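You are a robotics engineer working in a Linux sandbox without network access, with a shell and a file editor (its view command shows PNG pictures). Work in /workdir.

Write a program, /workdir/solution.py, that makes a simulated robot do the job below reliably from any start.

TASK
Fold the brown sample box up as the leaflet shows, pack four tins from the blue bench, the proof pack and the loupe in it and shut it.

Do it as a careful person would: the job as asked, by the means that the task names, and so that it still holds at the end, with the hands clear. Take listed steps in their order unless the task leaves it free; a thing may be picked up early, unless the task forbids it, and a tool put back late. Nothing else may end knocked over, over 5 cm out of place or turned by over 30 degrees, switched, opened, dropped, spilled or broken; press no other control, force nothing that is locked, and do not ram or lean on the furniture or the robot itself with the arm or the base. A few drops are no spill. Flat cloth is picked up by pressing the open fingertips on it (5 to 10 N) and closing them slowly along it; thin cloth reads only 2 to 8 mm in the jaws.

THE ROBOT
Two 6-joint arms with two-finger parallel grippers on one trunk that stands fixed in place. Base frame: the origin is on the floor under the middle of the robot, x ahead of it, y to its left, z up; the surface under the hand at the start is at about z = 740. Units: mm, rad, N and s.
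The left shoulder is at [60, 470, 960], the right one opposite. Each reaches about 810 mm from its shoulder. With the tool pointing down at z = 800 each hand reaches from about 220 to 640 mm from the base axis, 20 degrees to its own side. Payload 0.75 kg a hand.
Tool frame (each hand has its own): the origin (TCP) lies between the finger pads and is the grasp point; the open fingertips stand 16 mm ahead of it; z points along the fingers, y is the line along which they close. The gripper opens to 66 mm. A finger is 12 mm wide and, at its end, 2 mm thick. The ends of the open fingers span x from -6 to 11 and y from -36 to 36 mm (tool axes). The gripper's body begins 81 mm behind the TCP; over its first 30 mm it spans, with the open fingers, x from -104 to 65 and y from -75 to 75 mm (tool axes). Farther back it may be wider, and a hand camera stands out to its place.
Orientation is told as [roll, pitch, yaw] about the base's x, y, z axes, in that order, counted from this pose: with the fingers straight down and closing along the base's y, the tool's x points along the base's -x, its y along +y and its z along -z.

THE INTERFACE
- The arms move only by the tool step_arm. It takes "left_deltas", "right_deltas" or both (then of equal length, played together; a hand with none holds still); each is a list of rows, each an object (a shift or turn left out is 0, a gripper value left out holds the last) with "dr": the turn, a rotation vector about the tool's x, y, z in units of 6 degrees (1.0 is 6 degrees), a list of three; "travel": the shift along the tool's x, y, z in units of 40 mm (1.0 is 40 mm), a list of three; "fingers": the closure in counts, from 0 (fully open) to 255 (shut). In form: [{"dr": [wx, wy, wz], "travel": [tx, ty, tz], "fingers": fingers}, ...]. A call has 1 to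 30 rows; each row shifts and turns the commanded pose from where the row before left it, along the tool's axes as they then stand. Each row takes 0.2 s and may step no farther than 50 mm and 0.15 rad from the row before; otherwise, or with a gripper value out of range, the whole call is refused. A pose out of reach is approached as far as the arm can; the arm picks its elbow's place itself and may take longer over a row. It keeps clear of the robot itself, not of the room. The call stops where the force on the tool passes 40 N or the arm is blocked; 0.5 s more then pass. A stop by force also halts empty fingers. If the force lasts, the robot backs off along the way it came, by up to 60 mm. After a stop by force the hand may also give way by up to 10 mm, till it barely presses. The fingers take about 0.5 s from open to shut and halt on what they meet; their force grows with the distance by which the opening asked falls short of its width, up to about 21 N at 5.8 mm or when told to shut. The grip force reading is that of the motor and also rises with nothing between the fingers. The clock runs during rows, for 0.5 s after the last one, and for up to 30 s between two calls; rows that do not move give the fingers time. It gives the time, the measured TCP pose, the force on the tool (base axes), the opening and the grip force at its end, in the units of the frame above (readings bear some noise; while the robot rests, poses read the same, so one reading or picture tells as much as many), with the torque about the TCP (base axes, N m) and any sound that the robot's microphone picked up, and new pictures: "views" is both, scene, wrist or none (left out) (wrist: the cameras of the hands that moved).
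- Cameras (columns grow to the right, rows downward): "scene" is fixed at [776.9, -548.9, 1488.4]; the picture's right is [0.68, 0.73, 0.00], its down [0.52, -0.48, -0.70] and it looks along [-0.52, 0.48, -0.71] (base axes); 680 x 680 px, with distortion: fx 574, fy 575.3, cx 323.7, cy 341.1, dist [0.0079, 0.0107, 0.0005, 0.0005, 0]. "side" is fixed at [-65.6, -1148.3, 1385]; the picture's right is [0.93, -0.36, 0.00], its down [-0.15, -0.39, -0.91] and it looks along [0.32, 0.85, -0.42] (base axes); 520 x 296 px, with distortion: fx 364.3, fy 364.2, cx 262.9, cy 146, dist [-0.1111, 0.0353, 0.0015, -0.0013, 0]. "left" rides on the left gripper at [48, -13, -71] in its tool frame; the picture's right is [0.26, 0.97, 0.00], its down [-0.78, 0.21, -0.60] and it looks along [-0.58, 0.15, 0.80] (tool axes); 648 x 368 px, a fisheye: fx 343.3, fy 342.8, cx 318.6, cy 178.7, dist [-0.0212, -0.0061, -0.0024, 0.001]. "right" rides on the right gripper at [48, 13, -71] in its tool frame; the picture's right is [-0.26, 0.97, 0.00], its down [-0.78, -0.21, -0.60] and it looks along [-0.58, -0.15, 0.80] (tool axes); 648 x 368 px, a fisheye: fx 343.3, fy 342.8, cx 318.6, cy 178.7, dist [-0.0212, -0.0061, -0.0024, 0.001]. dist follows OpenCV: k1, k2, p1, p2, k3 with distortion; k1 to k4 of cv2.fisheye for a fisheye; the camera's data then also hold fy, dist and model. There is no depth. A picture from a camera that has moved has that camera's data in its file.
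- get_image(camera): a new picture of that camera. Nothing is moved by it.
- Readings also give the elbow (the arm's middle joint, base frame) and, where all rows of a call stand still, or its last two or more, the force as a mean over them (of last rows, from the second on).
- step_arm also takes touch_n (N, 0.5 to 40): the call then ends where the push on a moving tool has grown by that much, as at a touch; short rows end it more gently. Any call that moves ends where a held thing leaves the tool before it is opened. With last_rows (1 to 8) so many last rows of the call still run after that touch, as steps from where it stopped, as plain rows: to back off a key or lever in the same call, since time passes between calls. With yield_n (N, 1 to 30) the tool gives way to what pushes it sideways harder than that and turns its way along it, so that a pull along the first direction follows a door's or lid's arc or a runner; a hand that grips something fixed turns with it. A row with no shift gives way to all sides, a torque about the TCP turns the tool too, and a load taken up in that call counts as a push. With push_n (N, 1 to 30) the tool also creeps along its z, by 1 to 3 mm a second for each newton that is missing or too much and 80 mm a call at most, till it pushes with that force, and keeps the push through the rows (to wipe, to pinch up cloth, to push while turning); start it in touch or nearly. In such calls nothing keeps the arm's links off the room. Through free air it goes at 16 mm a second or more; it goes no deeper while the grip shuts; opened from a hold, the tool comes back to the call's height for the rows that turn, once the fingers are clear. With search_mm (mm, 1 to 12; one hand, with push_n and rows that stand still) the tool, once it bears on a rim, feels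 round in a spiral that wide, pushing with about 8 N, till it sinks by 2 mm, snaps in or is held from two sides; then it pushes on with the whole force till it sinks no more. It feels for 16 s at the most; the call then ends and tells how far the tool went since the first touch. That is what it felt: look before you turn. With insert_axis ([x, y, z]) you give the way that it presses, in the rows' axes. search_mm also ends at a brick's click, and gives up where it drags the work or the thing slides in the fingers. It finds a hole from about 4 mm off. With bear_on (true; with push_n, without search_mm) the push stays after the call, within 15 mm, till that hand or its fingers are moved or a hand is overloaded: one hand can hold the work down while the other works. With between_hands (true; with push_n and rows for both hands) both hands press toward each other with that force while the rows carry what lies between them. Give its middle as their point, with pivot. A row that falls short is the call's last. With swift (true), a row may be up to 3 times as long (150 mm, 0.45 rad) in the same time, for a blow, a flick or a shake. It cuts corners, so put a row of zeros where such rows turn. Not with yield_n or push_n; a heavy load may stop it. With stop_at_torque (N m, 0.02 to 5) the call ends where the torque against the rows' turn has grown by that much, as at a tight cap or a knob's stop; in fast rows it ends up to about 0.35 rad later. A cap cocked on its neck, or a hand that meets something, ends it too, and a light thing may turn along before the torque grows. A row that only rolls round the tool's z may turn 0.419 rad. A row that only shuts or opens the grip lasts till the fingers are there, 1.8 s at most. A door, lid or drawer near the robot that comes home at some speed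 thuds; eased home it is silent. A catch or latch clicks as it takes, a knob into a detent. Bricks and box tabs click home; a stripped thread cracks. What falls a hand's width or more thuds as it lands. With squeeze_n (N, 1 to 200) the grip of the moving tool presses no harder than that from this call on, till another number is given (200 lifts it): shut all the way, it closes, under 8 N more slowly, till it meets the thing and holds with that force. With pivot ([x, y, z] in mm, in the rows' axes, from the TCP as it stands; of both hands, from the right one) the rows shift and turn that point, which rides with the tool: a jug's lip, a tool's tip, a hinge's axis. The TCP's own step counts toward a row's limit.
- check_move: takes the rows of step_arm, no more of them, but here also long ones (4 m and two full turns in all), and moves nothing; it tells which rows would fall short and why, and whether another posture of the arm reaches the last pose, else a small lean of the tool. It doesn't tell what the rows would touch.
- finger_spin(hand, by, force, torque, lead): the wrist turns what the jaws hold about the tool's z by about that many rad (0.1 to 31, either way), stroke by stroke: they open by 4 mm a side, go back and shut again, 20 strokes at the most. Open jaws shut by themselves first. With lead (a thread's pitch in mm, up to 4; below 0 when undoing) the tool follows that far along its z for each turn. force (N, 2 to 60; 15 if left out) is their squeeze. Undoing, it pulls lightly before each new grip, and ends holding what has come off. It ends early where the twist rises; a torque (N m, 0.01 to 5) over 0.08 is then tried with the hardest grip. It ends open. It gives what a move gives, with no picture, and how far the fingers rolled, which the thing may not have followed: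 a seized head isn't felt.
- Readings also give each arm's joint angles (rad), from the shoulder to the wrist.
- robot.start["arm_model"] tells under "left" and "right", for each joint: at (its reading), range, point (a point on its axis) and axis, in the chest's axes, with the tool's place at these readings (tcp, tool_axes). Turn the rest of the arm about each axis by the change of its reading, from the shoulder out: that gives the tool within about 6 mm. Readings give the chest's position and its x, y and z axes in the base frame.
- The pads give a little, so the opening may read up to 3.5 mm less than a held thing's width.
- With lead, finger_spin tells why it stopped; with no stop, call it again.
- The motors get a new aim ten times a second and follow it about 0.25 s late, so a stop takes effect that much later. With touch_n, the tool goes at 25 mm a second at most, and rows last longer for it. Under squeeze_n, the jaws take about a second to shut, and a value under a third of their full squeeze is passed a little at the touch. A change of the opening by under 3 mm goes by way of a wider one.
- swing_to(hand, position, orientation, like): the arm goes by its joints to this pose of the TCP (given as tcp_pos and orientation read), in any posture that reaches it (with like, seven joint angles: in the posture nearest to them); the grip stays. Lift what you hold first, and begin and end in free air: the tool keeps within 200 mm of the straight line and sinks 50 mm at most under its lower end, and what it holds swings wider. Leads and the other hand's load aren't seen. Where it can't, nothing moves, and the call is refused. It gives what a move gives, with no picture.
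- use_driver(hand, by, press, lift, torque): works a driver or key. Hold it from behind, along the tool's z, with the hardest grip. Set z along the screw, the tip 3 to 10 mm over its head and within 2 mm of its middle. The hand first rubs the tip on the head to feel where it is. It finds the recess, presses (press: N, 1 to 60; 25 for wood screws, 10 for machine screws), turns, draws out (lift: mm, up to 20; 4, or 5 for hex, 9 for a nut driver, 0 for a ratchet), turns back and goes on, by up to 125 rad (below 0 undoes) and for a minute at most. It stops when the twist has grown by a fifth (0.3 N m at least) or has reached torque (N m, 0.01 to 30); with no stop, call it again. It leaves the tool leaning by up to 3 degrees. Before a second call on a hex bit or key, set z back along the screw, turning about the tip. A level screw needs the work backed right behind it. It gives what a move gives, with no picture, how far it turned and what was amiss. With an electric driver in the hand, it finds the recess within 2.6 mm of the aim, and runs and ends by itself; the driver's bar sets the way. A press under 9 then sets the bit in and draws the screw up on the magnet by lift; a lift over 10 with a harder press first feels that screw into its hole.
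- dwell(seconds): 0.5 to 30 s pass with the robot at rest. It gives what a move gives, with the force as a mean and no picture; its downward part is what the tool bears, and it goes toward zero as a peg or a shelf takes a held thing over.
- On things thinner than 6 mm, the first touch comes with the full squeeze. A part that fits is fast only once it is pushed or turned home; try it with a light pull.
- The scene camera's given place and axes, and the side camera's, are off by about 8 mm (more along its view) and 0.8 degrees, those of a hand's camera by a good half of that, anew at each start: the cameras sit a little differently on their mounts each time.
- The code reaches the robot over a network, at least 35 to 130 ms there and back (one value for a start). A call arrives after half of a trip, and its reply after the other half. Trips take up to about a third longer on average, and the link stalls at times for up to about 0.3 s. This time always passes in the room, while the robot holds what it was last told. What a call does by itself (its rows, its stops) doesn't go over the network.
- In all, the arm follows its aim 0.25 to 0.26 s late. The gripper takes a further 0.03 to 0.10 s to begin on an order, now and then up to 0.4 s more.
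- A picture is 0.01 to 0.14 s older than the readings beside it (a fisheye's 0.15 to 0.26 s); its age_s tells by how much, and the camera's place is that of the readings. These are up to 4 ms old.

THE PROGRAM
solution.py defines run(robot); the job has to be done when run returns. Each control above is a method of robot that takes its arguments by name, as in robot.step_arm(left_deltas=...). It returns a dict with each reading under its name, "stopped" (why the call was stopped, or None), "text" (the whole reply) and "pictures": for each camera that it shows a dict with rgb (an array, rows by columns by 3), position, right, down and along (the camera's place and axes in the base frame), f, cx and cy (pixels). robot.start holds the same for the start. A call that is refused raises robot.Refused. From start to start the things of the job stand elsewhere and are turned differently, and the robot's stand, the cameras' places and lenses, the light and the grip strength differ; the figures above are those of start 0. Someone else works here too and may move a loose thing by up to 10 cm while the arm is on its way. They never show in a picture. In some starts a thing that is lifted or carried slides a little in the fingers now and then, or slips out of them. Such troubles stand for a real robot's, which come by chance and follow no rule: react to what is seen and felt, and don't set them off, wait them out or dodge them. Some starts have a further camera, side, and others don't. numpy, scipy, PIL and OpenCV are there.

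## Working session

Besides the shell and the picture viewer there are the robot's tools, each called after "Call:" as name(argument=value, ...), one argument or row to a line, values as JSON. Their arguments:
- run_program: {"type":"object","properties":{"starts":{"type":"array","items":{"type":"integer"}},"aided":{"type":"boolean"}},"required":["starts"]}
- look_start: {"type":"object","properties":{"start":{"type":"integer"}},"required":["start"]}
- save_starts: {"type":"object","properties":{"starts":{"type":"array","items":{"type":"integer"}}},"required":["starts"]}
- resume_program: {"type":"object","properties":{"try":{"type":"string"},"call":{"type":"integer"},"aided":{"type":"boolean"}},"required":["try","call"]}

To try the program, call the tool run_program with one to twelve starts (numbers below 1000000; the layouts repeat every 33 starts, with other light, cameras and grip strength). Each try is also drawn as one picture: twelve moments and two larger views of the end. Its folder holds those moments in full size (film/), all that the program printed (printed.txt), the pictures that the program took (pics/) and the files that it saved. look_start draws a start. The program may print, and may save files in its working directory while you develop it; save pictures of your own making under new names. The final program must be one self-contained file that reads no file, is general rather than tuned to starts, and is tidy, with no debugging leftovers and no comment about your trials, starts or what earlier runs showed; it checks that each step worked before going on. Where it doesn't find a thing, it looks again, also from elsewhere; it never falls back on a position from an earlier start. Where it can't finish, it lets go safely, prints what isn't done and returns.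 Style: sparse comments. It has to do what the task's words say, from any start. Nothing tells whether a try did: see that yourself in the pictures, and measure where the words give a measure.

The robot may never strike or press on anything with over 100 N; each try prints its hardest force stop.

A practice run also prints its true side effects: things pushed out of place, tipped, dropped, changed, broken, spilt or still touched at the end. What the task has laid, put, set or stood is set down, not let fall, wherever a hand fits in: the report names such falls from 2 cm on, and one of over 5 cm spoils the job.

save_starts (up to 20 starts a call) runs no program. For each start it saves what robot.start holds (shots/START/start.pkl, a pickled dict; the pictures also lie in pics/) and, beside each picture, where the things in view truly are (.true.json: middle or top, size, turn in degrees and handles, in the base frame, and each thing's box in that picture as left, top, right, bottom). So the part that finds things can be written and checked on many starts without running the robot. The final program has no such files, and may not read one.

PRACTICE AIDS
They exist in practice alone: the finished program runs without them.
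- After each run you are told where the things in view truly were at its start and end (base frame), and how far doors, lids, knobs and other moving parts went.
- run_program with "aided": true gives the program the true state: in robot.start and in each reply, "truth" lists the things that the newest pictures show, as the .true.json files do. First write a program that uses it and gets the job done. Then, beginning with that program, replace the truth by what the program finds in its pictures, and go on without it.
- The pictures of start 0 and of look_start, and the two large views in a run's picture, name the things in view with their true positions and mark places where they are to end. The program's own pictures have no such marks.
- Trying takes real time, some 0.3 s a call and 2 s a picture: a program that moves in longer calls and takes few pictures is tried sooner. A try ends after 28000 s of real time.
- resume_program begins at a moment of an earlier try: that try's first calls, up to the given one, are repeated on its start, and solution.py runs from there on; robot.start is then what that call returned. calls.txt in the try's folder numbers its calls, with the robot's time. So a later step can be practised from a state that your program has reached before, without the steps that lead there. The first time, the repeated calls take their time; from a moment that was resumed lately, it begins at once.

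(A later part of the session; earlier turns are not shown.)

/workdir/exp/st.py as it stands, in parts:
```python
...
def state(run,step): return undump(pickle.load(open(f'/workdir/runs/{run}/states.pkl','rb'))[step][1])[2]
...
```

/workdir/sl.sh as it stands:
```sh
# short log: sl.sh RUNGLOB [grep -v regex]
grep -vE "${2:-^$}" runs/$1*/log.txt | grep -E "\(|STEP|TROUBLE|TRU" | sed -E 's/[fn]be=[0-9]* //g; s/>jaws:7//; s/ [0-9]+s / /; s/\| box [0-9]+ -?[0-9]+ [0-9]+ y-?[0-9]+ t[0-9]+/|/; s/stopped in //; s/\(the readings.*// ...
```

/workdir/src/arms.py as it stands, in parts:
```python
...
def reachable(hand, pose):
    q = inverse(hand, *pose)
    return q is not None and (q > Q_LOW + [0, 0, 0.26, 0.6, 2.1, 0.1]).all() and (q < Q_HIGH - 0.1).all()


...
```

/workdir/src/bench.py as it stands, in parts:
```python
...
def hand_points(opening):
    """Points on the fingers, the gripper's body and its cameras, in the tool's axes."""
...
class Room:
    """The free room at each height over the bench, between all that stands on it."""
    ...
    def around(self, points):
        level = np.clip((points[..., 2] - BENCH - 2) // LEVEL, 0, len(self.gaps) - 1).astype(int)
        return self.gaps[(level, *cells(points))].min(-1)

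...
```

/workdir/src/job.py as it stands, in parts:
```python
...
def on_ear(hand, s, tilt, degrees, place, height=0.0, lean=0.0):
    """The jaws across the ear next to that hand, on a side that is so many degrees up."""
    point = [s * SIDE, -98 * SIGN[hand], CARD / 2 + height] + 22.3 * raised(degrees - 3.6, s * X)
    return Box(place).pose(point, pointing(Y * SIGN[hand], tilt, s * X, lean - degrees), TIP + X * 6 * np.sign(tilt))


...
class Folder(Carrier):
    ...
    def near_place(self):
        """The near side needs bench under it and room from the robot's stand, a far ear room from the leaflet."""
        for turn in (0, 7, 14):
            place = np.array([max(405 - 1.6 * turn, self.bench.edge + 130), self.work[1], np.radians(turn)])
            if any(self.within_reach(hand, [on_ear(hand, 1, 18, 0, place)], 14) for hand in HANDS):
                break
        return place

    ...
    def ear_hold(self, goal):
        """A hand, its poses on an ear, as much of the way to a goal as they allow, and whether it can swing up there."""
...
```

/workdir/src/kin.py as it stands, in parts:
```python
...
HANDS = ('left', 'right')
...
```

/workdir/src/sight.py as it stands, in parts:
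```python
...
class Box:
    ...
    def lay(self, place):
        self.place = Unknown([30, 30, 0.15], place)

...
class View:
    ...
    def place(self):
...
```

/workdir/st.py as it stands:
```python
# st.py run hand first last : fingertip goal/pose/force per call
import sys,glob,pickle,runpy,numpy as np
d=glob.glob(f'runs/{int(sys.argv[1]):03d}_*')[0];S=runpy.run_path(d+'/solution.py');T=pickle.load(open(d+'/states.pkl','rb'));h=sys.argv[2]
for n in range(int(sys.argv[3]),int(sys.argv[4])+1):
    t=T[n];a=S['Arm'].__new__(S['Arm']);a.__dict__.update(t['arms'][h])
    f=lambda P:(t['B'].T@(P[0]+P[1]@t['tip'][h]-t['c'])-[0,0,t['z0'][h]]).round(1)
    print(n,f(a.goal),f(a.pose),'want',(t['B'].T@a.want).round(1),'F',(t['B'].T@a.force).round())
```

```bash
cd /workdir && sed -n 420,934p src/job.py
```

```text
        start = self.box.place.value
        ends = map(np.array, itertools.product(*np.c_[goal, (start + goal) / 2, start, self.work]))
        holds = [(s > 0 and 0 < tilt < 20 and goal[2] * SIGN[hand] <= 0, hand, s, tilt)
                 for s in (1, -1) for tilt in (13, 18, 26, 35, -10) for hand in self.turns]
        for gap, end in itertools.product((8, 0), sorted(ends, key=lambda end: np.abs(end - goal) @ [1, 2, 100])):
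            way = np.linspace(start, end, 7)
            for swings, hand, s, tilt in sorted(holds, key=lambda hold: not hold[0]):
                pose = partial(on_ear, hand, s, tilt, self.box[SIDES[s] + ' side'])
                borne = self.bench.inland[cells(self.box.point([s * SIDE, -98 * SIGN[hand], 0]))] > 8
                if borne and self.within_reach(hand, [pose(start, 60), *map(pose, way)], gap):
                    return hand, pose, way, swings and np.allclose(end, goal)
        raise Trouble('no ear of the blank is within reach')

    def hold_down(self, hand):
        """Pin the blank as near its middle as this hand reaches."""
        for v, tilt in ((20, 48), (45, 48), (70, 48), (70, 28), (105, 48), (105, 15), (155, 48), (155, 28), (155, 5)):
            point = 0, -v * SIGN[hand], CARD
            pose = self.at(point, pointing(Y * SIGN[hand], tilt))
            if reachable(hand, pose) and reachable(hand, lifted(pose, 77)):
                break
        self.pin(hand, point, tilt=tilt)

    def pinch_ear(self, hand, pose):
        """Close across the ear's width, pressing, so that the inner fingertip sinks into the slit beside it."""
        arm = self.arms[hand]
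        self.hold_down(OTHER[hand])
        self.rig.fly({hand: pose(60, 2)}, opening=54)
        for lean in (2, 3, 1, 2.5):
            self.rig.move(hand, pose(10, lean), step=12, opening=54, hold=1)
            self.rig.settle(hand)
            arm.want = -3 * Z
            self.rig.move(hand, pose(2, lean), step=4, hold=1)
            self.rig.move(hand, opening=0, hold=10, squeeze_n=7.5)
            arm.want = -5 * Z
            self.rig.move(hand, pose(1, 0), step=1, hold=2)
            self.rig.move(hand, hold=3, squeeze_n=200)
            self.rig.press(**{hand: 0})
            if 33 < arm.opening < 41:
                return
            self.rig.move(hand, pose(20, lean), step=4, opening=arm.opening + 4)
        self.turns.reverse()
        raise Trouble('the ear is not in the jaws')

    def release_ear(self, hand):
        """The fingertip may be wedged in the slit and would take the blank along: ease it out while that is held."""
        arm, (p, R) = self.arms[hand], self.arms[hand].goal
        self.hold_down(OTHER[hand])
        self.rig.move(hand, opening=44, hold=2)
        for height, twist in ((12, 0), (14, 0.05), (16, -0.05), (18, 0.1), (20, -0.1), (22, 0)):
            self.rig.move(hand, (p + Z * height, R @ rot((Y + Z) * twist)), step=1, hold=4)
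            if arm.pose[0][2] > arm.goal[0][2] - 4:
                break
        self.rig.move(hand, (p + Z * 60, R), step=8)

    def slide(self, goal, bent):
        """Draw the blank towards a goal by an ear, and bend its near side there; tells whether that is bent by now."""
        hand, pose, way, swings = self.ear_hold(goal)
        self.let_go(hand)
        self.pinch_ear(hand, partial(pose, way[0]))
        self.stand_by(OTHER[hand])
        self.rig.move(hand, *[pose(place, 5, -3) for place in way], step=8, hold=1)
        self.box.lay(way[-1])
        if swings and not bent and self.arms[hand].opening > 33:
            bent = self.bend_side(-1, hand)
        self.rig.move(hand, pose(way[-1], 1), step=2)
        self.release_ear(hand)
        self.locate(HANDS, {'near side': BENT if bent else (0, 0, 48)})
        return bent

    def bend_side(self, s, hand):
        """Hold a side flat while this hand swings the rest of the box up about their crease; tells if its grip held."""
        hinge, opening = ([s * SIDE, 0, CARD / 2], s * Y), self.arms[hand].opening
        self.pin(OTHER[hand], (s * 114, 55 * SIGN[hand], CARD), opening=10, tilt=25, lean=10 * s)
        self.tip_box(hand, *hinge, 50)
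        self.rig.wait(2)
        held = self.arms[hand].opening > opening / 2
        self.tip_box(hand, *hinge, -25)
        self.let_go(OTHER[hand])
        self.tip_box(hand, *hinge, -25)
        return held

    def haul(self):
        """Bring the box within both hands' reach by its near side."""
        if not self.lies_at(self.work):
            self.stand_by('left')
            self.grab_side('right')
            (p, R), (centre, turn) = self.arms['right'].goal, self.box.frame
            way = np.linspace(self.box.place.value, self.work, 5)
            self.rig.move('right', *[Box(place).pose((p - centre) @ turn, turn.T @ R, 0 * TIP) for place in way],
                          step=8, hold=2)
            self.box.lay(self.work)
            self.locate()

    def raise_side(self, s):
        name, out = SIDES[s] + ' side', s * X
        if self.box[name] >= 76:
            return
        bent = self.box[name] > 32
        if s > 0:
            self.haul()
            if not bent:
                self.let_go('left')
                self.grab_side('right', 32)
                require(self.bend_side(s, 'right'), 'the box slipped from the jaws')
                self.locate(HANDS, {name: BENT})
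                self.haul()
        else:
            for _ in range(4):
                if not (bent and self.lies_at(self.near_place(), 2)):
                    bent = self.slide(self.near_place(), bent)
            require(bent, 'its crease is not bent')
        crease, R = np.array([s * SIDE, -36, CARD / 2]), pointing(Y, 25, out, 10)

        def below(degrees):
            edge = crease + 43.3 * raised(degrees - 2, out)
            return edge + R[:, 2] * min(10.4, (4.5 - edge[2]) / R[2, 2])

        def arc(degrees):
            return crease + 35.3 * raised(degrees, out)

        self.pin('left', (0, 55, CARD), 18)
        first, tip = max(self.box[name], BENT[1]), TIP + X * 6 - s * Y * OPEN / 2
        self.rig.fly({'right': self.at(below(first) + out * 9 + Z * 60, R, tip)}, opening=OPEN)
        go = self.guide('right', R, tip)
        go(below(first) + out * 9, step=10)
        self.rig.settle('right')
        go(below(first), step=4, push=-2 * out, hold=1)
        go(*map(below, np.linspace(first, 76, 7)), step=4, push=1.5 * Z - 4 * out)
        go(arc(85), arc(100), step=6, push=-3.5 * out)
        go(arc(120), arc(143), step=6, push=-2.5 * (out + Z), hold=1)
        go(push=-4 * out - 8.5 * Z, hold=4)
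        self.rig.wait(12)
        go(arc(110), arc(80), arc(70) + Z * 45, step=10, push=0)
        self.locate(['right'], {name: (85, 0, 100), SIDES[s] + ' front ear': (-4, -40, 8),
                                SIDES[s] + ' back ear': (-4, -40, 8)})
        require(self.box[name] >= 76, 'it does not stand')

    def fold_ear(self, su, sv):
        name = SIDES[su] + (' back ear' if sv > 0 else ' front ear')
        hand, top, seconds, enough = ('left', 155, 8, 65) if sv > 0 else ('right', 110, 0, 38)
        self.haul()
        self.let_go(hand)
        if sv > 0:
            self.pin('right', (0, -72, CARD))
        else:
            self.pin('left', (0, 68, CARD), opening=40)

        def pose(degrees, up=0):
            ear = raised(degrees, sv * Y, -su * X)
            tilt = np.interp(degrees, [90, 150], [15 * (su > 0), -8]) * (sv > 0)
            R = axes_of(-raised(tilt, Z, ear), np.cross(ear, Z) * su)
            return self.at([su * SIDE, sv * EAR, 27 + up] + ear * 42, R)

        first, rest = max(self.box[name], min(self.box[name] + 22, 14)), 0.56 * top
        self.rig.fly({hand: pose(first, 50)}, opening=OPEN)
        self.rig.move(hand, pose(first), step=15)
        self.clamp(hand, 1, 5, 'the ear')
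        self.rig.move(hand, *map(pose, np.linspace(first, top, 10)[1:]), hold=1)
        self.rig.wait(seconds)
        held = self.arms[hand].opening >= 1
        self.rig.move(hand, *map(pose, np.linspace(top, rest, 5)[1:]))
        self.rig.move(hand, opening=25, hold=1)
        self.rig.move(hand, pose(rest, 50))
        self.locate([hand], {name: (rest, rest - 24, rest + 8) if held else (0, -40, 96)})
        require(self.box[name] >= enough, 'it does not stay in')

    def raise_front(self):
        """Stand the front wall up, and break the crease at its top between the fingers."""
        def below(degrees, off=0, up=0):
            lean = np.interp(degrees, [10, 74], [45, 10])
            _, v, z = [0, -END - off, CARD / 2 + up] + 92.3 * raised(degrees, -Y) + 18 * raised(lean - 90)
            return v, z, -lean, OPEN

        if self.box['top'] > 38:
            return
        self.haul()
        self.let_go('right')
        first = max(self.box['front'] - 14, 10)
        if self.box['front'] < 14:
            self.grab_side('left')
            self.tip_box('left', SIDE * X, Y, 14)
        self.rig.fly({'right': self.jaw_pose(0, *below(first, 32, 60), -1)}, opening=OPEN)
        self.jaws('right', [below(first, 32, 8)], side=-1, step=12)
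        self.rig.settle('right')
        self.jaws('right', [below(first, 0, 1)], side=-1)
        if self.box['front'] < 14:
            self.tip_box('left', SIDE * X, Y, -14)
        self.pin('left', (0, 68, CARD), opening=40)
        self.arms['right'].want = 2 * Y + Z
        self.jaws('right', map(below, np.linspace(first, 74, 7)[1:]), side=-1, step=6)
        self.arms['right'].want = 1.5 * Y
        self.jaws('right', [(-84.4, 85.6, -10, OPEN)], side=-1, step=6, hold=1)
        self.jaws('right', [(-85, 60, -5, 40), (-85, 42, 0, 10)], side=-1, hold=1)

        def under_crease(degrees, lean, opening=10):
            _, v, z = [0, -END, CARD / 2] + 40 * raised(degrees, -Y) + CARD / 2 * raised(degrees + 90, -Y)
            return v, z, lean, opening

        self.arms['right'].want = -2 * (Y + Z)
        self.jaws('right', [under_crease(70, 10), under_crease(45, 20), under_crease(15, 30)])
        self.rig.wait(5)
        self.arms['right'].want = np.zeros(3)
        self.jaws('right', [under_crease(17, 28, 14), under_crease(45, 10, 14)])
        self.jaws('right', [(-95, 70, 5, 30), (-95, 105, 0, 30)], step=10)
        self.locate(['right'], {'front': (35, 0, 96), 'top': (49, 0, 96)})
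        require(self.box['front'] > 15 and self.box['top'] > 25, 'it does not stand')

    def turn_inner_wall(self, first, fold):
        """One finger turns the inner wall over, which draws the front wall up; gives that finger's way down."""
        def behind(front, off=0):
            _, v, z = [0, -END - off, CARD / 2] + 45.4 * raised(front, -Y) + 37 * raised(front + fold + 14 - off, -Y)
            return v, z, -15, OPEN

        self.rig.fly({'right': lifted(self.jaw_pose(0, *behind(first, 14)), 45)}, opening=OPEN)
        self.jaws('right', [behind(first, 14)], step=12)
        self.jaws('right', [*map(behind, np.linspace(first, max(first, 122 - fold), 5)), (-57, 60, -15, OPEN)])
        self.arms['right'].want = -3 * Z
        self.jaws('right', [(-54, 53, -15, OPEN)], step=3)
        return [(-56, 48, -15, OPEN), (-60, 45, -15, OPEN), (-52, 43, -12, 48), (-46, 38, -9, 43), (-47, 26, -4, 38),
                (-53, 16, 0, 31)]

    def prop_front_wall(self, first):
        """An inner wall that has sprung back is too limp for that, so the other finger raises the front wall."""
        def below(front, off=0):
            _, v, z = [0, -END - off, 0] + 45.4 * raised(front, -Y) + 9 * raised(-60)
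            return v, max(z, 4), -30, OPEN

        self.rig.fly({'right': lifted(self.jaw_pose(0, *below(first, 14), -1), 70)}, opening=OPEN)
        self.jaws('right', [below(first, 14)], side=-1, step=12)
        self.rig.settle('right')
        self.arms['right'].want = 4 * Y
        self.jaws('right', [*map(below, np.linspace(first, 78, 5)), (-87, 38, -45, OPEN), (-87, 38, -45, 32)], side=-1,
                  hold=2)
        self.arms['right'].want = 2 * Y - 3 * Z
        self.jaws('right', [(-86, 35, -15, 32)], side=-1, step=3)
        return [(-55, 26, -4, 32)]

    def roll_inner_wall(self):
        """Bring the inner wall down with one finger and pinch it against the front wall."""
        arm, first, fold = self.arms['right'], self.box['front'], self.box['top'] + self.box['inner']
        self.pin('left', (0, 68, CARD), opening=40)
        self.rig.clicks = 0
        keys = self.turn_inner_wall(first, fold) if fold < 70 else self.prop_front_wall(first)
        for push in (5, 7, 10):
            arm.want = -push * Z
            self.jaws('right', keys + [(-55, 9, 0, 27)], step=3, hold=2)
            arm.want, self.arms['left'].want, keys = -2 * Z, -10 * Z, []
            self.jaws('right', [(-72, 9, 0, 11)], step=2.5)
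            self.rig.move('right', opening=0, hold=3)
            if not 11 <= arm.opening < 28:
                break
        require(2 * CARD < arm.opening < 11, 'it does not close on the ears')
        self.rig.move('right', opening=16, hold=2)
        self.rig.press(right=0)
        for name in ('front', 'top', 'inner', 'near side', 'far side', 'near front ear', 'far front ear'):
            self.box.expect(name, 90, 2)

    def seat_tabs(self, u):
        """Press on the top of the double wall."""
        arm, top, go = self.arms['right'], WALL_TOP + [u, 1, 1], self.guide('right', pointing(Y))
        self.rig.fly({'right': self.at(top + Z * 25, pointing(Y))}, opening=0)
        go(top + Z * 7, step=8)
        self.rig.settle('right')
        go(top, step=4)
        for force in (6, 12, 20):
            go(push=-force * Z, hold=4)
            require(arm.pose[0][2] > arm.goal[0][2] - 6, 'the wall does not stand')
        self.rig.press(right=0)
        go(top + Z * 45)

    def drag_tabs(self):
        """Pinched and drawn down, the inner wall takes its tabs into the slots."""
        go = self.guide('right', pointing(X))
        for height, squeeze in ((20, 14), (16, 11), (22, 11), (14, 9)):
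            if self.rig.clicks < 2:
                go([0, -EAR, height + 7], [0, -EAR, height], step=8, hold=1)
                go(opening=0, hold=4)
                if self.arms['right'].opening < 11:
                    go(hold=2, squeeze_n=squeeze)
                    go(push=-24 * Z, hold=13)
                    self.rig.press(right=0)
                go(opening=15, hold=2, squeeze_n=200)
        go(opening=38, hold=2)
        go([0, -EAR, 85], step=15)
        require(self.rig.clicks, 'its tabs do not click into their slots')

    def lock_front(self):
        self.haul()
        self.let_go('right')
        if self.box['front'] <= 80 or self.box['top'] + self.box['inner'] < 150:
            self.roll_inner_wall()
        else:
            self.rig.fly({'right': self.at([0, -EAR, 80], pointing(X))}, opening=50)
        self.drag_tabs()
        for u in (0, -50, 50):
            if u == 0 or self.rig.clicks < 2:
                self.seat_tabs(u)
        self.locate(['right'], {'front': (90, 0, 96)})
        require(self.box['front'] > 80, 'it springs open again')

    def raise_back(self):
        """Tip the box towards its front, which lifts the lid's edge off the bench, and get a finger under it."""
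        if self.box['back'] > 30:
            return
        self.haul()
        self.let_go('left')
        self.rig.fly({'left': self.jaw_pose(0, 335, 110, 45, OPEN)}, opening=OPEN)
        self.grab_front()
        self.rig.press(right=-3 * Z)

        def swing(*keys, radius=205, step=12):
            self.jaws('left', [(*on_lid(angle, 0, radius - WALL)[1:], lean, min(OPEN, 36 + lean))
                               for angle, lean in keys], step=step)

        self.jaws('left', [(335, 30, 45, OPEN)], step=20)
        self.tip_box('right', -83 * Y, X, 15)
        self.jaws('left', [(295, 20, 45, OPEN)], step=8)
        self.tip_box('right', -83 * Y, X, -15)
        self.rig.press(right=-15 * Z)
        swing((15, 45), (30, 45), (45, 40), (60, 30), (80, 15), (100, 5))
        self.rig.wait(8)
        swing((75, 15), (55, 35), (42, 35), step=25)
        swing((44, 35), radius=270, step=25)
        self.box.expect('lid', 0, 3)
        self.box.expect('flap', 0, 5)
        self.locate(['left'], {'back': (43, 0, 96)})
        require(self.box['back'] > 30, 'it does not stand')

    def crease(self, name, pose, top, enough, away):
        """Take a panel of the raised lid in the left jaws, bend it well past square and let it spring back."""
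        first, rest = max(self.box[name], 0), 0.57 * top
        self.rig.fly({'left': backed(pose(first), away)}, opening=OPEN)
        self.rig.move('left', pose(first), step=15)
        self.clamp('left', 1, 5, 'it')
        self.rig.move('left', *map(pose, np.linspace(first, top, 10)[1:]), hold=1)
        self.rig.wait(6)
        held = self.arms['left'].opening >= 1
        self.rig.move('left', *map(pose, np.linspace(top, rest, 5)[1:]))
        self.rig.move('left', opening=35, hold=2)
        self.rig.move('left', backed(pose(rest), away))
        self.locate(['left'], {'back': (self.box['back'], 0, 96), name: (rest, rest - 16, rest + 8) if held else (0, 0, 96)})
        require(self.box[name] > enough, 'it does not stay in')

    def fold_wing(self, s):
        name, back, lid = SIDES[s] + ' wing', self.box['back'], self.box['lid']

        def pose(degrees):
            wing = partial(raised, flat=s * X, up=raised(back + lid + 90))
            fingers = -raised(np.interp(degrees, [50, 135], [0, 28]), raised(back + lid), wing(degrees))
            return self.at(on_lid(back, lid, 104, s * WING) + 21 * wing(degrees), axes_of(fingers, -wing(degrees + 90)))

        if self.box[name] <= 55:
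            self.grab_front()
            self.rig.press(right=-15 * Z)
            self.crease(name, pose, 138, 55, 110)

    def fold_flap(self):
        start = self.box['back'] + 0.77 * self.box['lid']

        def pose(degrees):
            back = np.interp(degrees, [0, 130], [start, 15])
            point = on_lid(back, 0, LID) + 8 * raised(back + degrees)
            return self.at(point, pointing(X, 0, Y, 90 - back - degrees))

        if self.box['flap'] <= 58:
            self.pin('right', WALL_TOP + X * 10, 12)
            self.crease('flap', pose, 130, 58, 70)
        self.locate(['right'])
        self.haul()

    def corner(self, slope, lean, u, along, swing, dip, finger, lift=0.0, opening=OPEN):
        """One fingertip on the lid; the other lies 'swing' degrees round from its front and 'dip' degrees under it."""
        normal = raised(slope - 90)
        other = raised(-dip, raised(swing, raised(slope), X), normal)
        R = axes_of(other * (raised(lean) @ other) - raised(lean), -other * finger)
        point = on_lid(90, slope - 90, along, u) + (CARD / 2 + lift + 6 * abs(R[:, 0] @ normal)) * normal
        return self.at(point, R, TIP + Y * finger * opening / 2)

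    def far_wing(self, slope, inset, along=95, swing=90, dip=20, lift=0):
        return self.corner(slope, np.interp(slope, [131, 153], [41, 50]), 31.5 - inset, along, swing, dip, 1, lift)

    def near_wing(self, slope, inset, lift=2):
        return self.corner(slope, np.interp(slope, [131, 152], [85, 100]), inset - 31.5, 105, -90, 20, -1, lift)

    def tuck_wings(self, slope):
        """Swing the lid over, and lower it with both wings pressed in; the left hand stays on it."""
        def behind(slope, along=125):
            back = min(slope, 90)
            return *(on_lid(back, slope - back, along) - CARD / 2 * raised(slope + 90))[1:], 45, OPEN

        rig, left, right, far_wing, near_wing = self.rig, *self.arms.values(), self.far_wing, self.near_wing
        if slope < 95:
            self.haul()
            self.pin('right', WALL_TOP + X * 10, 12)
            rig.fly({'left': self.jaw_pose(-10, 300, 200, 20, OPEN)})
            self.jaws('left', [behind(max(slope - 5, 5), 190)], u=-10, step=25)
            self.jaws('left', [behind(max(slope - 5, 5)), behind(slope + 15)], u=-10, step=14)
            self.jaws('left', [behind(angle) for angle in np.linspace(slope + 30, 131, 6)], u=38, step=12)
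            rig.move('left', far_wing(131, -7, 125, 0, -8), far_wing(131, -7, 120, 45, -8),
                     far_wing(131, -12, 110, 90, -8), far_wing(131, -12))
            self.holds.pop('right')
            rig.press(right=0)
            rig.move('right', self.at([0, -120, 75], pointing(Y, 40)), self.at([-70, -120, 190], pointing(Y, 10)))
        else:
            rig.fly({'left': far_wing(131, -12, lift=70), 'right': self.at([-70, -120, 190], pointing(Y, 10))})
            rig.move('left', far_wing(131, -12), step=10)
        rig.move('right', near_wing(131, -12, 50))
        rig.move('right', near_wing(131, -12), step=10)
        left.want, right.want = -3 * X, 3 * X
        rig.together((far_wing(131, 4), near_wing(131, 4)), hold=1)
        rig.together(*[(far_wing(angle, 4), near_wing(angle, 4)) for angle in (138, 146, 153)])
        require(left.pose[0][2] < left.goal[0][2] + 9, 'a wing is caught on a side wall')
        left.want, right.want = np.zeros(3), np.zeros(3)
        rig.together((far_wing(153, -10), near_wing(153, -10)))
        rig.move('right', near_wing(153, -10, 60))

    def shut(self):
        def flap(slope, inset, lift=0, dip=22, opening=54):
            return self.corner(slope, slope - 80, -30, 104.5 - inset, 0, dip, -1, lift, opening)

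        rig, left, right = self.rig, *self.arms.values()
        self.locate(HANDS, {'back': (self.box['back'], 0, 96), 'lid': (self.box['lid'], 0, 96)})
        wings_out = self.box['back'] + self.box['lid'] < 137
        if wings_out:
            self.tuck_wings(self.box['back'] + 0.75 * self.box['lid'])
            self.locate(['right'], {'back': (90, 80, 96), 'lid': (62, 48, 72)})
        rig.fly({'right': flap(151, -22, 60)}, opening=54)
        rig.move('right', flap(151, -22, 20), step=10)
        rig.settle('right')
        rig.move('right', flap(155, -22), step=6)
        go = self.guide('left', pointing(Y, -40), TIP + X * 6)
        if wings_out:
            rig.move('left', self.far_wing(153, -10, lift=25), step=8)
            rig.move('left', backed(left.goal, 40))
            go([40, 90, 110], [0, 115, 70])
        else:
            rig.fly({'left': self.at([0, 120, 90], pointing(Y, -40))})
        go([-30, 100, 27], step=12)
        rig.settle('left')
        go([-30, 84, 27], step=4)

        left.want, right.want = -1.5 * Y, 1.5 * Y
        rig.move('right', flap(158, -18), flap(159, 5), step=5, hold=1)
        right.want = 1.5 * Y - 3 * Z
        rig.move('right', flap(166, 5), flap(171, 5), flap(173, 5, 0, 19), step=4, hold=1)
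        require(right.pose[0][2] < right.goal[0][2] + 7, 'the flap is caught on the front wall')
        right.want = -3 * Z
        rig.move('right', flap(175, 3, 0, 10, OPEN), flap(178, 3, 0, 0, OPEN), step=4, opening=OPEN)
        left.want = np.zeros(3)
        rig.move('right', flap(180, 3, 0, -10, OPEN), step=5)
        require(right.pose[0][2] < right.goal[0][2] + 10, 'the lid does not go down')
        rig.press(right=-8 * Z)
        rig.wait(10)
        rig.press(right=0)
        rig.together((self.at([0, 130, 80], pointing(Y, -40)), lifted(right.goal, 90)), step=20)
        rig.wait(3)
        for name in ('far wing', 'near wing', 'flap', 'far back ear', 'near back ear'):
            self.box.expect(name, 90, 1)
        self.locate(HANDS, {'lid': (90, 0, 96), 'back': (86, 72, 96)})
        require(self.box['back'] + self.box['lid'] > 175, 'the lid springs up again')

    def steps(self):
        yield 'find the blank and the things', self.survey, ()
        yield 'make room round the blank', self.make_room, None
        for s, side in SIDES.items():
            yield f'raise the {side} side', partial(self.raise_side, s), [side + ' side']
        for (sv, end), (su, side) in itertools.product(((1, 'back'), (-1, 'front')), SIDES.items()):
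            yield f'fold the {side} {end} ear in', partial(self.fold_ear, su, sv), [f'{side} {end} ear']
        yield 'raise the front wall', self.raise_front, ['front', 'top']
        yield 'roll the inner wall over', self.lock_front, ['front', 'top', 'inner']
        yield 'raise the back wall', self.raise_back, ['back']
        for s in (1, -1):
            yield f'fold the {SIDES[s]} wing in', partial(self.fold_wing, s), ['back', SIDES[s] + ' wing']
        yield 'fold the flap in', self.fold_flap, ['back', 'flap']
        total = sum(WANTED.values())
        for count in range(1, total + 1):
            yield f'pack thing {count} of {total}', partial(self.pack, count), None
        yield 'shut the lid', self.shut, ['back', 'lid']

    def look_again(self, creases):
        """After a mishap: the box with the creases that were being worked, or else the loose things."""
        self.retreat()
        if self.bench:
            self.locate(HANDS, {name: (self.box[name], 0, 96) for name in creases or ()})
        if creases is None:
            if self.box['front'] > 80:
                self.turns.reverse()
                self.packed = self.look_inside(self.turns[0])
            self.scan()

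    def insist(self, what, step, creases):
        for attempt in range(TRIES):
            try:
                if attempt:
                    self.look_again(creases)
                step()
                return True
            except Trouble as trouble:
                print(f'Could not {what}: {trouble}')
        return False


def run(robot):
    folder = Folder(robot)
    steps = list(folder.steps())
    while steps and folder.insist(*steps[0]):
        steps.pop(0)
    if steps:
        try:
            folder.retreat()
        except Trouble as trouble:
            print(f'Could not draw the hands back: {trouble}')
        print('Not done: ' + '; '.join(step[0] for step in steps))
    else:
        print('The box is folded, packed and shut.')
```

```bash
cd /workdir && cat src/bench.py; cat exp/s2.py; cat mk.py
```

```text
CELL, LEVEL = 2.0, 5.0
MAP = grid(100, 860, -640, 680, CELL, BENCH)
NODES = MAP[::4, ::4]
STAND_EDGE, STAND_HEIGHT = 185.0, 98.0
GRIP, GRIP_HEIGHT = np.array([2.5, 0.0, 11.0]), 11.0
OVER_WALL = 54
LIFTS = (12, 28, OVER_WALL, 85, 115, 150, 190)


def cells(points):
    col, row = np.moveaxis(np.rint((points[..., :2] - MAP[0, 0, :2]) / CELL).astype(int), -1, 0)
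    return np.clip(row, 0, MAP.shape[0] - 1), np.clip(col, 0, MAP.shape[1] - 1)


def distance_to(mask):
    return np.minimum(cv2.distanceTransform(np.uint8(~mask), cv2.DIST_L2, 5), 250) * CELL


def card_height(box):
    points, height = box.shape()[0], np.zeros(MAP.shape[:2])
    for i in range(len(NAMES)):
        rim = points[RIM_PANEL == i]
        face = rim + (rim.mean(0) - rim) * np.linspace(0, 1, 70)[:, None, None]
        np.maximum.at(height, cells(face), face[..., 2] - BENCH + CARD / 2)
    return ndimage.grey_closing(height, 4)


def hand_points(opening):
    """Points on the fingers, the gripper's body and its cameras, in the tool's axes."""
    points = [(2.5 - 0.06 * up + x * (6 + 0.32 * up), s * (opening / 2 + y * min(2 + 0.445 * up, 25)), 16 - up)
              for up in (0, 6, 12, 20, 30, 40, 52, 70) for x in (-1, 0, 1) for y in (0, 1) for s in (-1, 1)]
    points += [(x, y, z) for x in (-30, 28) for y in np.linspace(-75, 75, 7) for z in (-69, -111)]
    points += [(x, y, z) for x, z in ((40, -71), (65, -71), (65, -94), (-55, -89), (-110, -89), (-110, -134))
               for y in (-35, 0, 35)]
    return np.array(points)


def holding(xy, lift, R):
    return np.r_[xy, BENCH + GRIP_HEIGHT + lift] - R @ GRIP, R


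def bulk(R, opening, thing=None):
    """Points of the hand and of the thing in it, from the middle of the thing's underside."""
    points = (hand_points(opening) - GRIP) @ R.T + Z * GRIP_HEIGHT
    if thing is None:
        return points
    ring = np.exp(2j * np.pi * np.arange(24) / 24) * RADIUS[thing.kind]
    length, jaws = unit(np.cross(Z, R[:, 1])), R[:, 1]
    rim = np.outer(np.clip(ring.real, -27.5, 27.5), length) + np.outer(np.clip(ring.imag, -21.5, 21.5), jaws)
    return np.r_[points, rim]


class Bench:
    """Where the bench top is, and how high things stand on it that are no part of the job."""

    def __init__(self, colour, edges):
        x, y = MAP[0, :, 0], MAP[:, 0, 1]
        across = ndimage.maximum_filter1d(-edges.real, 3, 0)
        lines = np.percentile(across[:, (x > 310) & (x < 680)], 30, 1) * (y < -200)
        end = np.flatnonzero(lines >= 0.7 * lines.max())[-1] - 1
        corner = np.convolve(across[end], np.repeat([1, -1], 15), 'same') / 30
        lines = np.percentile(ndimage.maximum_filter1d(edges.real, 3, 1)[end:], [40, 55, 70], 0).mean(0)
        self.edge = x[np.argmax((lines + corner * (lines > 0.3)) * (x > STAND_EDGE) * (x < 380))] - CELL
        self.inland = distance_to((MAP[..., 0] < self.edge) | (MAP[..., 1] < min(y[end], -200)))
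        self.plain = cv2.GaussianBlur(np.abs(edges), (0, 0), 1) < 0.35
        self.blue = colour[..., 2] > 1.25 * colour[..., 0] + 5
        self.height = np.zeros(self.plain.shape)

    def find_fixtures(self, box, things):
        ours = distance_to(card_height(box) > 0) < 10
        for thing in things:
            ours |= thing.covers(MAP, 22)
        patches = ndimage.label(self.plain & ~ours & (self.inland > 10))[0]
        shore = np.bincount(patches[ndimage.binary_dilation(ours, iterations=2)], minlength=patches.max() + 1)
        bare = (patches > 0) & (shore[patches] > 20)
        taken = ndimage.binary_opening(~(bare | ours | self.blue) & (self.inland > 10), iterations=4)
        taken |= np.maximum.accumulate(taken & (MAP[..., 0] > self.edge + 310), 1)
        taken = (distance_to(distance_to(taken) > 45) > 44) & ~ours
        self.height = np.where(taken, np.maximum(26, 1.75 * distance_to(~taken)), 0)
        self.height[MAP[..., 0] <= STAND_EDGE] = STAND_HEIGHT


class Room:
    """The free room at each height over the bench, between all that stands on it."""

    def __init__(self, bench, box, things):
        height = np.maximum(bench.height, card_height(box) if box else 0)
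        for thing in things:
            height = np.maximum(height, thing.covers(MAP) * (THING_HEIGHT + CARD))
        self.inland = bench.inland
        self.gaps = np.array([np.float16(distance_to(height > max(z, 4.5))) for z in np.arange(0, 300, LEVEL)])

    def around(self, points):
        level = np.clip((points[..., 2] - BENCH - 2) // LEVEL, 0, len(self.gaps) - 1).astype(int)
        return self.gaps[(level, *cells(points))].min(-1)

    def fits(self, points, gap, among):
        fits = np.zeros_like(among)
        fits[among] = self.around(NODES[among][:, None] + points) >= gap
        return fits

    def route(self, hand, thing, R, ends, least=0):
        """A low way, as (xy, lift), for a held thing to the nearest of the nodes marked in 'ends'."""
        points = bulk(R, WIDTH[thing.kind], thing)
        wrists = NODES + Z * (GRIP_HEIGHT + OVER_WALL) - R @ (GRIP + Z * PALM)
        usable = np.linalg.norm(wrists - shoulder(hand), axis=-1) < 600
        lift = np.full(usable.shape, LIFTS[-1])
        for height in LIFTS[:-1]:
            lift[self.fits(points + Z * height, 12, usable & (lift > height))] = height
        lift = np.maximum(lift, least)
        toll = 1 + (ndimage.maximum_filter(lift, 3) / 30) ** 3 + 400 * (self.inland[cells(NODES)] < 24) + 1e5 * ~usable
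        index, links = np.arange(toll.size).reshape(toll.shape), []
        for a, b, length in ((index[1:], index[:-1], 1), (index[:, 1:], index[:, :-1], 1),
                             (index[1:, 1:], index[:-1, :-1], 1.42), (index[1:, :-1], index[:-1, 1:], 1.42)):
            links.append((length * (toll.flat[a.ravel()] + toll.flat[b.ravel()]), a.ravel(), b.ravel()))
        cost, a, b = map(np.concatenate, zip(*links))
        nodes = NODES.reshape(-1, 3)[:, :2]
        start = (np.linalg.norm(nodes - thing.xy, axis=1) + 1e3 * ~usable.ravel()).argmin()
        total, before = dijkstra(sparse.csr_matrix((cost, (a, b)), (toll.size,) * 2), False, start, True)
        way = [np.where(ends.ravel(), total, np.inf).argmin()]
        if not ends.any() or total[way[0]] > 1e5:
            return None
        while way[0] != start:
            way.insert(0, before[way[0]])
        places = ndimage.uniform_filter1d(nodes[way], 3, 0, mode='nearest')
        lifts = ndimage.grey_closing(ndimage.maximum_filter1d(lift.flat[way], 5), 9)
        return [(thing.xy, lifts[0]), *zip(places[2:-1:2], lifts[2:-1:2]), (nodes[way[-1]], lifts[-1])]
exec(open('exp/st.py').read())
def first_views(run):
    P=[]
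    for n,h,p in pics(run,1,40):
        P.append((h,p))
        if len(P)>20 and sum(h=='scene' for h,_ in P)>=2 and sum(h!='scene' for h,_ in P)>=24: break
    cams={h:Camera(Unknown([.02,.008,.008,.025,.03,.03])) for h in HANDS}|{'scene':Camera()}
    return [View(cams[h],p,fake_arm(h,p) if h in HANDS else None) for h,p in P],cams
def show(v,box):
    im=v.picture['rgb'][...,::-1].copy();k=np.dstack([(v.kind*100.+128).astype(np.uint8)]*3)
    for q in v.project(box.shape()[0]): cv2.circle(im,tuple(q.astype(int)),1,(0,255,0))
    for q in v.edges[3]: cv2.circle(k,tuple(q.astype(int)),1,(0,0,255))
    return [cv2.resize(i,(648,368)) for i in (im,k)]
def rec_views(run,call,step=1):
    R=[r for r in pickle.load(open(f'runs/{run}/rec.pkl','rb')) if r[0]>=call][0];d=state(run,step);V=[]
    for a in d['arms'].values(): a.read(R[5])
    h0=[h for h in R[4] if h in HANDS and h in (R[1][0] if R[1] and not isinstance(R[1][0],dict) else HANDS)]
    f=[f for f in glob.glob(f'runs/{run}/pics/*_{h0[0]}.json') if (lambda p:np.allclose(p['position'],R[4][h0[0]]['position'],atol=.06) and abs(p['age_s']-R[4][h0[0]]['age_s'])<1e-6)(json.load(open(f)))][0]
    n=int(os.path.basename(f).split('_')[0])
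    return [View(d['cameras'][h],p,d['arms'].get(h)) for _,h,p in pics(run,n,n) if h in h0+['scene']],undump(R[3]),R
def crop(v,box,pts=None,size=330):
    px=v.project(box.shape()[0]);P=px if pts is None else v.project(box.point(pts));c=(P.min(0)+P.max(0))/2;k=size/(np.ptp(P,axis=0).max()+20)
    M=np.array([[k,0,size/2-k*c[0]],[0,k,size/2-k*c[1]]]);W=lambda i:cv2.warpAffine(i,M,(size,size))
    im=W(v.picture['rgb'][...,::-1].copy());kd=W(np.dstack([(v.kind*100.+128).astype(np.uint8)]*3))
    for q in px@M[:,:2].T+M[:,2]: cv2.circle(im,tuple(q.astype(int)),1,(0,255,0),-1)
    if v.edges:
        for q in v.edges[3]@M[:,:2].T+M[:,2]: cv2.circle(kd,tuple(q.astype(int)),1,(0,0,255),-1)
    return np.vstack([im,kd])
NEAR=999
# mk.py final | mk.py [last=N] [tries=N] [run=047_start33 step=K]
import sys,pickle,base64
o=dict(a.split('=') for a in sys.argv[1:] if '=' in a)
s=''.join(open(f'src/{f}.py').read() for f in('kin','arms','sight','things','bench','job'))
if 'final' not in sys.argv:
    st=None
    if 'run' in o:
        call,b=pickle.load(open(f"runs/{o['run']}/states.pkl",'rb'))[int(o['step'])];st=base64.b64encode(b);print('resume at call',call)
    s+=open('src/dev.py').read()+f"STATE={st!r}\nLAST={o.get('last',99)}\nSPIED=[{o.get('spy','')}]\n"+(f"TRIES={o['tries']}\n" if 'tries' in o else '')
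    AT=None
    if 'at' in o:
        J=[j for j in pickle.load(open(f"runs/{o.get('jrun',o['run'])}/jrec.pkl",'rb')) if j[0]==int(o['at'])][0];AT=base64.b64encode(pickle.dumps(J));print('resume at',J[0])
    s+=f"AT={AT!r}\n"
    if 'add' in o: s+=open(o['add']).read()
open('solution.py','w').write(s)
```

```bash
cd /workdir && sh sl.sh 073_start133 "zzzz" | head -40; cat exp/s2.py - > /tmp/a.py <<E
w=Folder.__new__(Folder);vars(w).update(state('073_start133',2));w.fixtures=Room(w.bench,None,[])
print(w.box.place.value,w.near_place(),w.work,w.bench.edge,w.turns)
g=w.near_place()
for k in range(4):
    hand,pose,way,sw=w.ear_hold(g);print(hand,pose.args,way[-1].round(2),sw);w.box.lay(way[-1])
w.box.lay(np.array([381,-10,0.]))
for hand in HANDS:
  for s in (1,-1):
    for tilt in (13,18,26,35,-10):
      out=[]
      for pl in ([381,-10,0],[381,-10,.12],g,[368,-10,0],[368,-10,.24],[350,-10,0]):
        p,R=on_ear(hand,s,tilt,0,np.array(pl));out.append((int(reachable(hand,(p,R))),float(w.fixtures.around(p+hand_points(50)@R.T))))
      print(hand,s,tilt,out)
E
python3 - < /tmp/a.py
```

```text
STEP 0 find the blank and the things call 0
  THINGS t(444,238)0.95 t(556,209)0.92 t(368,-364)0.88 t(439,-374)0.87 l(316,240)0.84 p(310,-446)0.73 PACKED 
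  CAL (-0.0,-0.5,0.1,2.7,-0.4,-2.0) (-0.3,-0.3,0.2,-1.1,2.2,0.3) edge 196.0 box (367.4,-137.4,0.1) box 375 -132 741 y1 t0 
STEP 1 make room round the blank call 22
23 clear:14>pick:2 L(77,375,176) e(-1.9,1.5,-2.2) F(-9,7,0) w65.9 R(-15,-162,218) e(-0.8,0.6,1.5) F(3,2,-1) w65.9
24 clear:14>pick:3 L(77,375,71) e(-1.5,1.2,-1.7) F(2,-0,4) w65.9
25 clear:14>pick:15 L(77,375,32) e(-2.0,1.0,-2.3) F(2,-2,3) w65.9
29 clear:14>pick:17 L(77,375,6) e(-0.6,-0.2,1.3) F(0,0,4) w65.9
30 pick:19>clamp:1 L(77,375,6) e(-0.5,-0.0,0.9) F(-4,2,4) w41.6
31 clear:15>bring:17 L(77,375,18) e(-0.5,-0.5,1.8) F(4,-2,-7) w41.6
32 clear:15>bring:18 L(133,433,18) e(-0.5,-0.2,0.0) F(-11,3,2) w41.6
33 clear:15>bring:19 L(133,433,17) e(0.1,-0.4,0.3) F(-11,4,2) w41.6
34 clear:15>bring:19 L(133,433,5) e(1.6,-0.6,3.0) F(1,1,4) w41.6
35 clear:15>bring:19 L(133,433,5) e(1.7,-0.3,3.0) F(-2,1,1) w50.5
36 clear:15>bring:19 L(133,433,60) e(0.4,-0.9,2.3) F(0,-1,-8) w50.5
37 clear:15>bring:19 L(133,433,175) e(1.6,-0.8,1.2) F(2,0,-6) w50.5
38 clear:14>pick:2 L(-51,378,176) e(2.0,0.4,0.5) F(8,-6,-0) w65.6
39 clear:14>pick:3 L(-51,378,71) e(0.9,1.1,-2.5) F(1,-0,4) w65.6
40 clear:14>pick:15 L(-50,380,32) e(-2.1,1.7,-1.9) F(2,-1,4) w65.6
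43 clear:14>pick:17 L(-50,380,6) e(1.1,1.1,1.4) F(0,-0,5) w65.6
44 pick:19>clamp:1 L(-50,380,6) e(1.3,1.0,0.9) F(2,-2,8) w38.1
45 clear:15>bring:17 L(-50,380,18) e(0.2,1.6,0.3) F(2,-3,-9) w38.1
46 clear:15>bring:18 L(-99,474,18) e(-0.3,-1.3,2.4) F(7,-4,-5) w38.1
47 clear:15>bring:19 L(-99,474,17) e(1.4,-0.9,3.1) F(2,-2,4) w38.1
49 clear:15>bring:19 L(-99,474,5) e(0.3,1.6,1.7) F(-1,2,19) w38.1
50 clear:15>bring:19 L(-99,474,5) e(0.4,1.4,1.8) F(-1,1,1) w47.0
51 clear:15>bring:19 L(-99,474,60) e(0.5,0.9,-0.4) F(-1,0,-7) w47.0
52 clear:15>bring:19 L(-99,474,175) e(1.9,-0.2,-2.0) F(0,-0,-7) w47.0
  THINGS t(500,296)0.95 t(556,209)0.92 t(368,-364)0.88 t(439,-374)0.87 l(268,336)0.84 p(310,-446)0.73 PACKED 
STEP 2 raise the near side call 52
53 hold_down:7>pin:5 L(0,16,84) e(-3.0,1.9,-5.6) F(-7,10,5) w65.9
54 hold_down:7>pin:7 L(0,16,15) e(-2.6,2.7,-5.6) F(-6,8,7) w65.9
58 hold_down:7>pin:9 L(0,16,7) e(1.8,-0.4,0.4) F(-7,11,7) w65.9
59 hold_down:7>pin:10 L(0,16,7) e(3.0,-1.8,-0.1) F(-8,10,25) w65.9
60 slide:4>pinch_ear:4 R(119,-92,61) e(-2.7,-1.3,-3.0) F(-9,-4,2) w54.0
61 slide:4>pinch_ear:6 R(119,-92,11) e(-4.1,-2.5,-3.8) F(1,-0,4) w54.0
63 slide:4>pinch_ear:9 R(119,-92,3) e(-0.4,-1.7,-2.0) F(-8,-4,7) w54.3
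64 slide:4>pinch_ear:10 R(119,-92,3) e(2.0,0.4,-2.3) F(-4,-1,5) w38.6
65 slide:4>pinch_ear:12 R(119,-92,2) e(1.8,0.3,-1.7) F(15,7,-5) w38.9
67 slide:4>pinch_ear:14 R(119,-92,2) e(1.7,0.2,-1.2) F(15,6,-9) w38.1
[ 367.44135575 -137.38711102    0.00165956] [382.6       -10.          0.2443461] [368. -10.   0.] 196.0 ['left', 'right']
right ('right', 1, 13, np.float64(-8.151784481039055e-05)) [382.6 -10.    0. ] False
right ('right', 1, 13, np.float64(-8.151784481039055e-05)) [382.6 -10.    0. ] False
right ('right', 1, 13, np.float64(-8.151784481039055e-05)) [382.6 -10.    0. ] False
right ('right', 1, 13, np.float64(-8.151784481039055e-05)) [382.6 -10.    0. ] False
left 1 13 [(1, 8.0), (1, 18.78125), (1, 32.0), (1, 21.578125), (1, 46.0), (1, 39.5625)]
left 1 18 [(1, 8.0), (1, 20.0), (1, 34.0), (1, 21.1875), (1, 48.0), (1, 39.1875)]
left 1 26 [(1, 2.0), (1, 20.0), (1, 35.1875), (1, 14.0), (1, 48.78125), (1, 32.0)]
left 1 35 [(1, 2.0), (1, 20.0), (1, 36.0), (1, 14.0), (1, 50.0), (1, 32.0)]
left 1 -10 [(0, 10.0), (0, 18.78125), (1, 28.390625), (0, 24.0), (1, 44.78125), (1, 42.0)]
left -1 13 [(1, 4.0), (1, 0.0), (1, 0.0), (1, 0.0), (1, 0.0), (1, 0.0)]
left -1 18 [(1, 4.0), (1, 0.0), (1, 0.0), (1, 0.0), (1, 0.0), (1, 0.0)]
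left -1 26 [(1, 4.0), (0, 0.0), (0, 0.0), (1, 0.0), (0, 0.0), (0, 0.0)]
left -1 35 [(1, 4.0), (1, 0.0), (0, 0.0), (1, 0.0), (0, 0.0), (1, 0.0)]
left -1 -10 [(1, 4.0), (1, 0.0), (1, 0.0), (1, 0.0), (1, 0.0), (1, 0.0)]
right 1 13 [(1, 12.0), (1, 0.0), (0, 0.0), (1, 26.0), (1, 2.0), (1, 44.0)]
right 1 18 [(1, 12.390625), (1, 0.0), (0, 0.0), (1, 26.390625), (1, 2.0), (1, 44.40625)]
right 1 26 [(1, 10.0), (1, 0.0), (1, 0.0), (1, 22.0), (1, 0.0), (1, 40.0)]
right 1 35 [(1, 10.0), (1, 0.0), (1, 0.0), (1, 22.0), (1, 0.0), (1, 40.0)]
right 1 -10 [(0, 12.0), (0, 2.0), (0, 0.0), (1, 26.0), (0, 6.0), (1, 44.0)]
right -1 13 [(1, 4.0), (1, 14.0), (1, 30.0), (1, 0.0), (1, 14.0), (1, 0.0)]
right -1 18 [(1, 4.0), (1, 16.0), (1, 32.0), (1, 0.0), (1, 16.0), (1, 0.0)]
right -1 26 [(1, 4.0), (1, 16.0), (1, 36.0), (1, 0.0), (1, 20.0), (0, 0.0)]
right -1 35 [(1, 4.0), (1, 18.0), (1, 38.0), (1, 0.0), (1, 24.0), (1, 0.0)]
right -1 -10 [(1, 4.0), (1, 12.0), (1, 24.0), (1, 0.0), (1, 10.0), (1, 0.0)]
```

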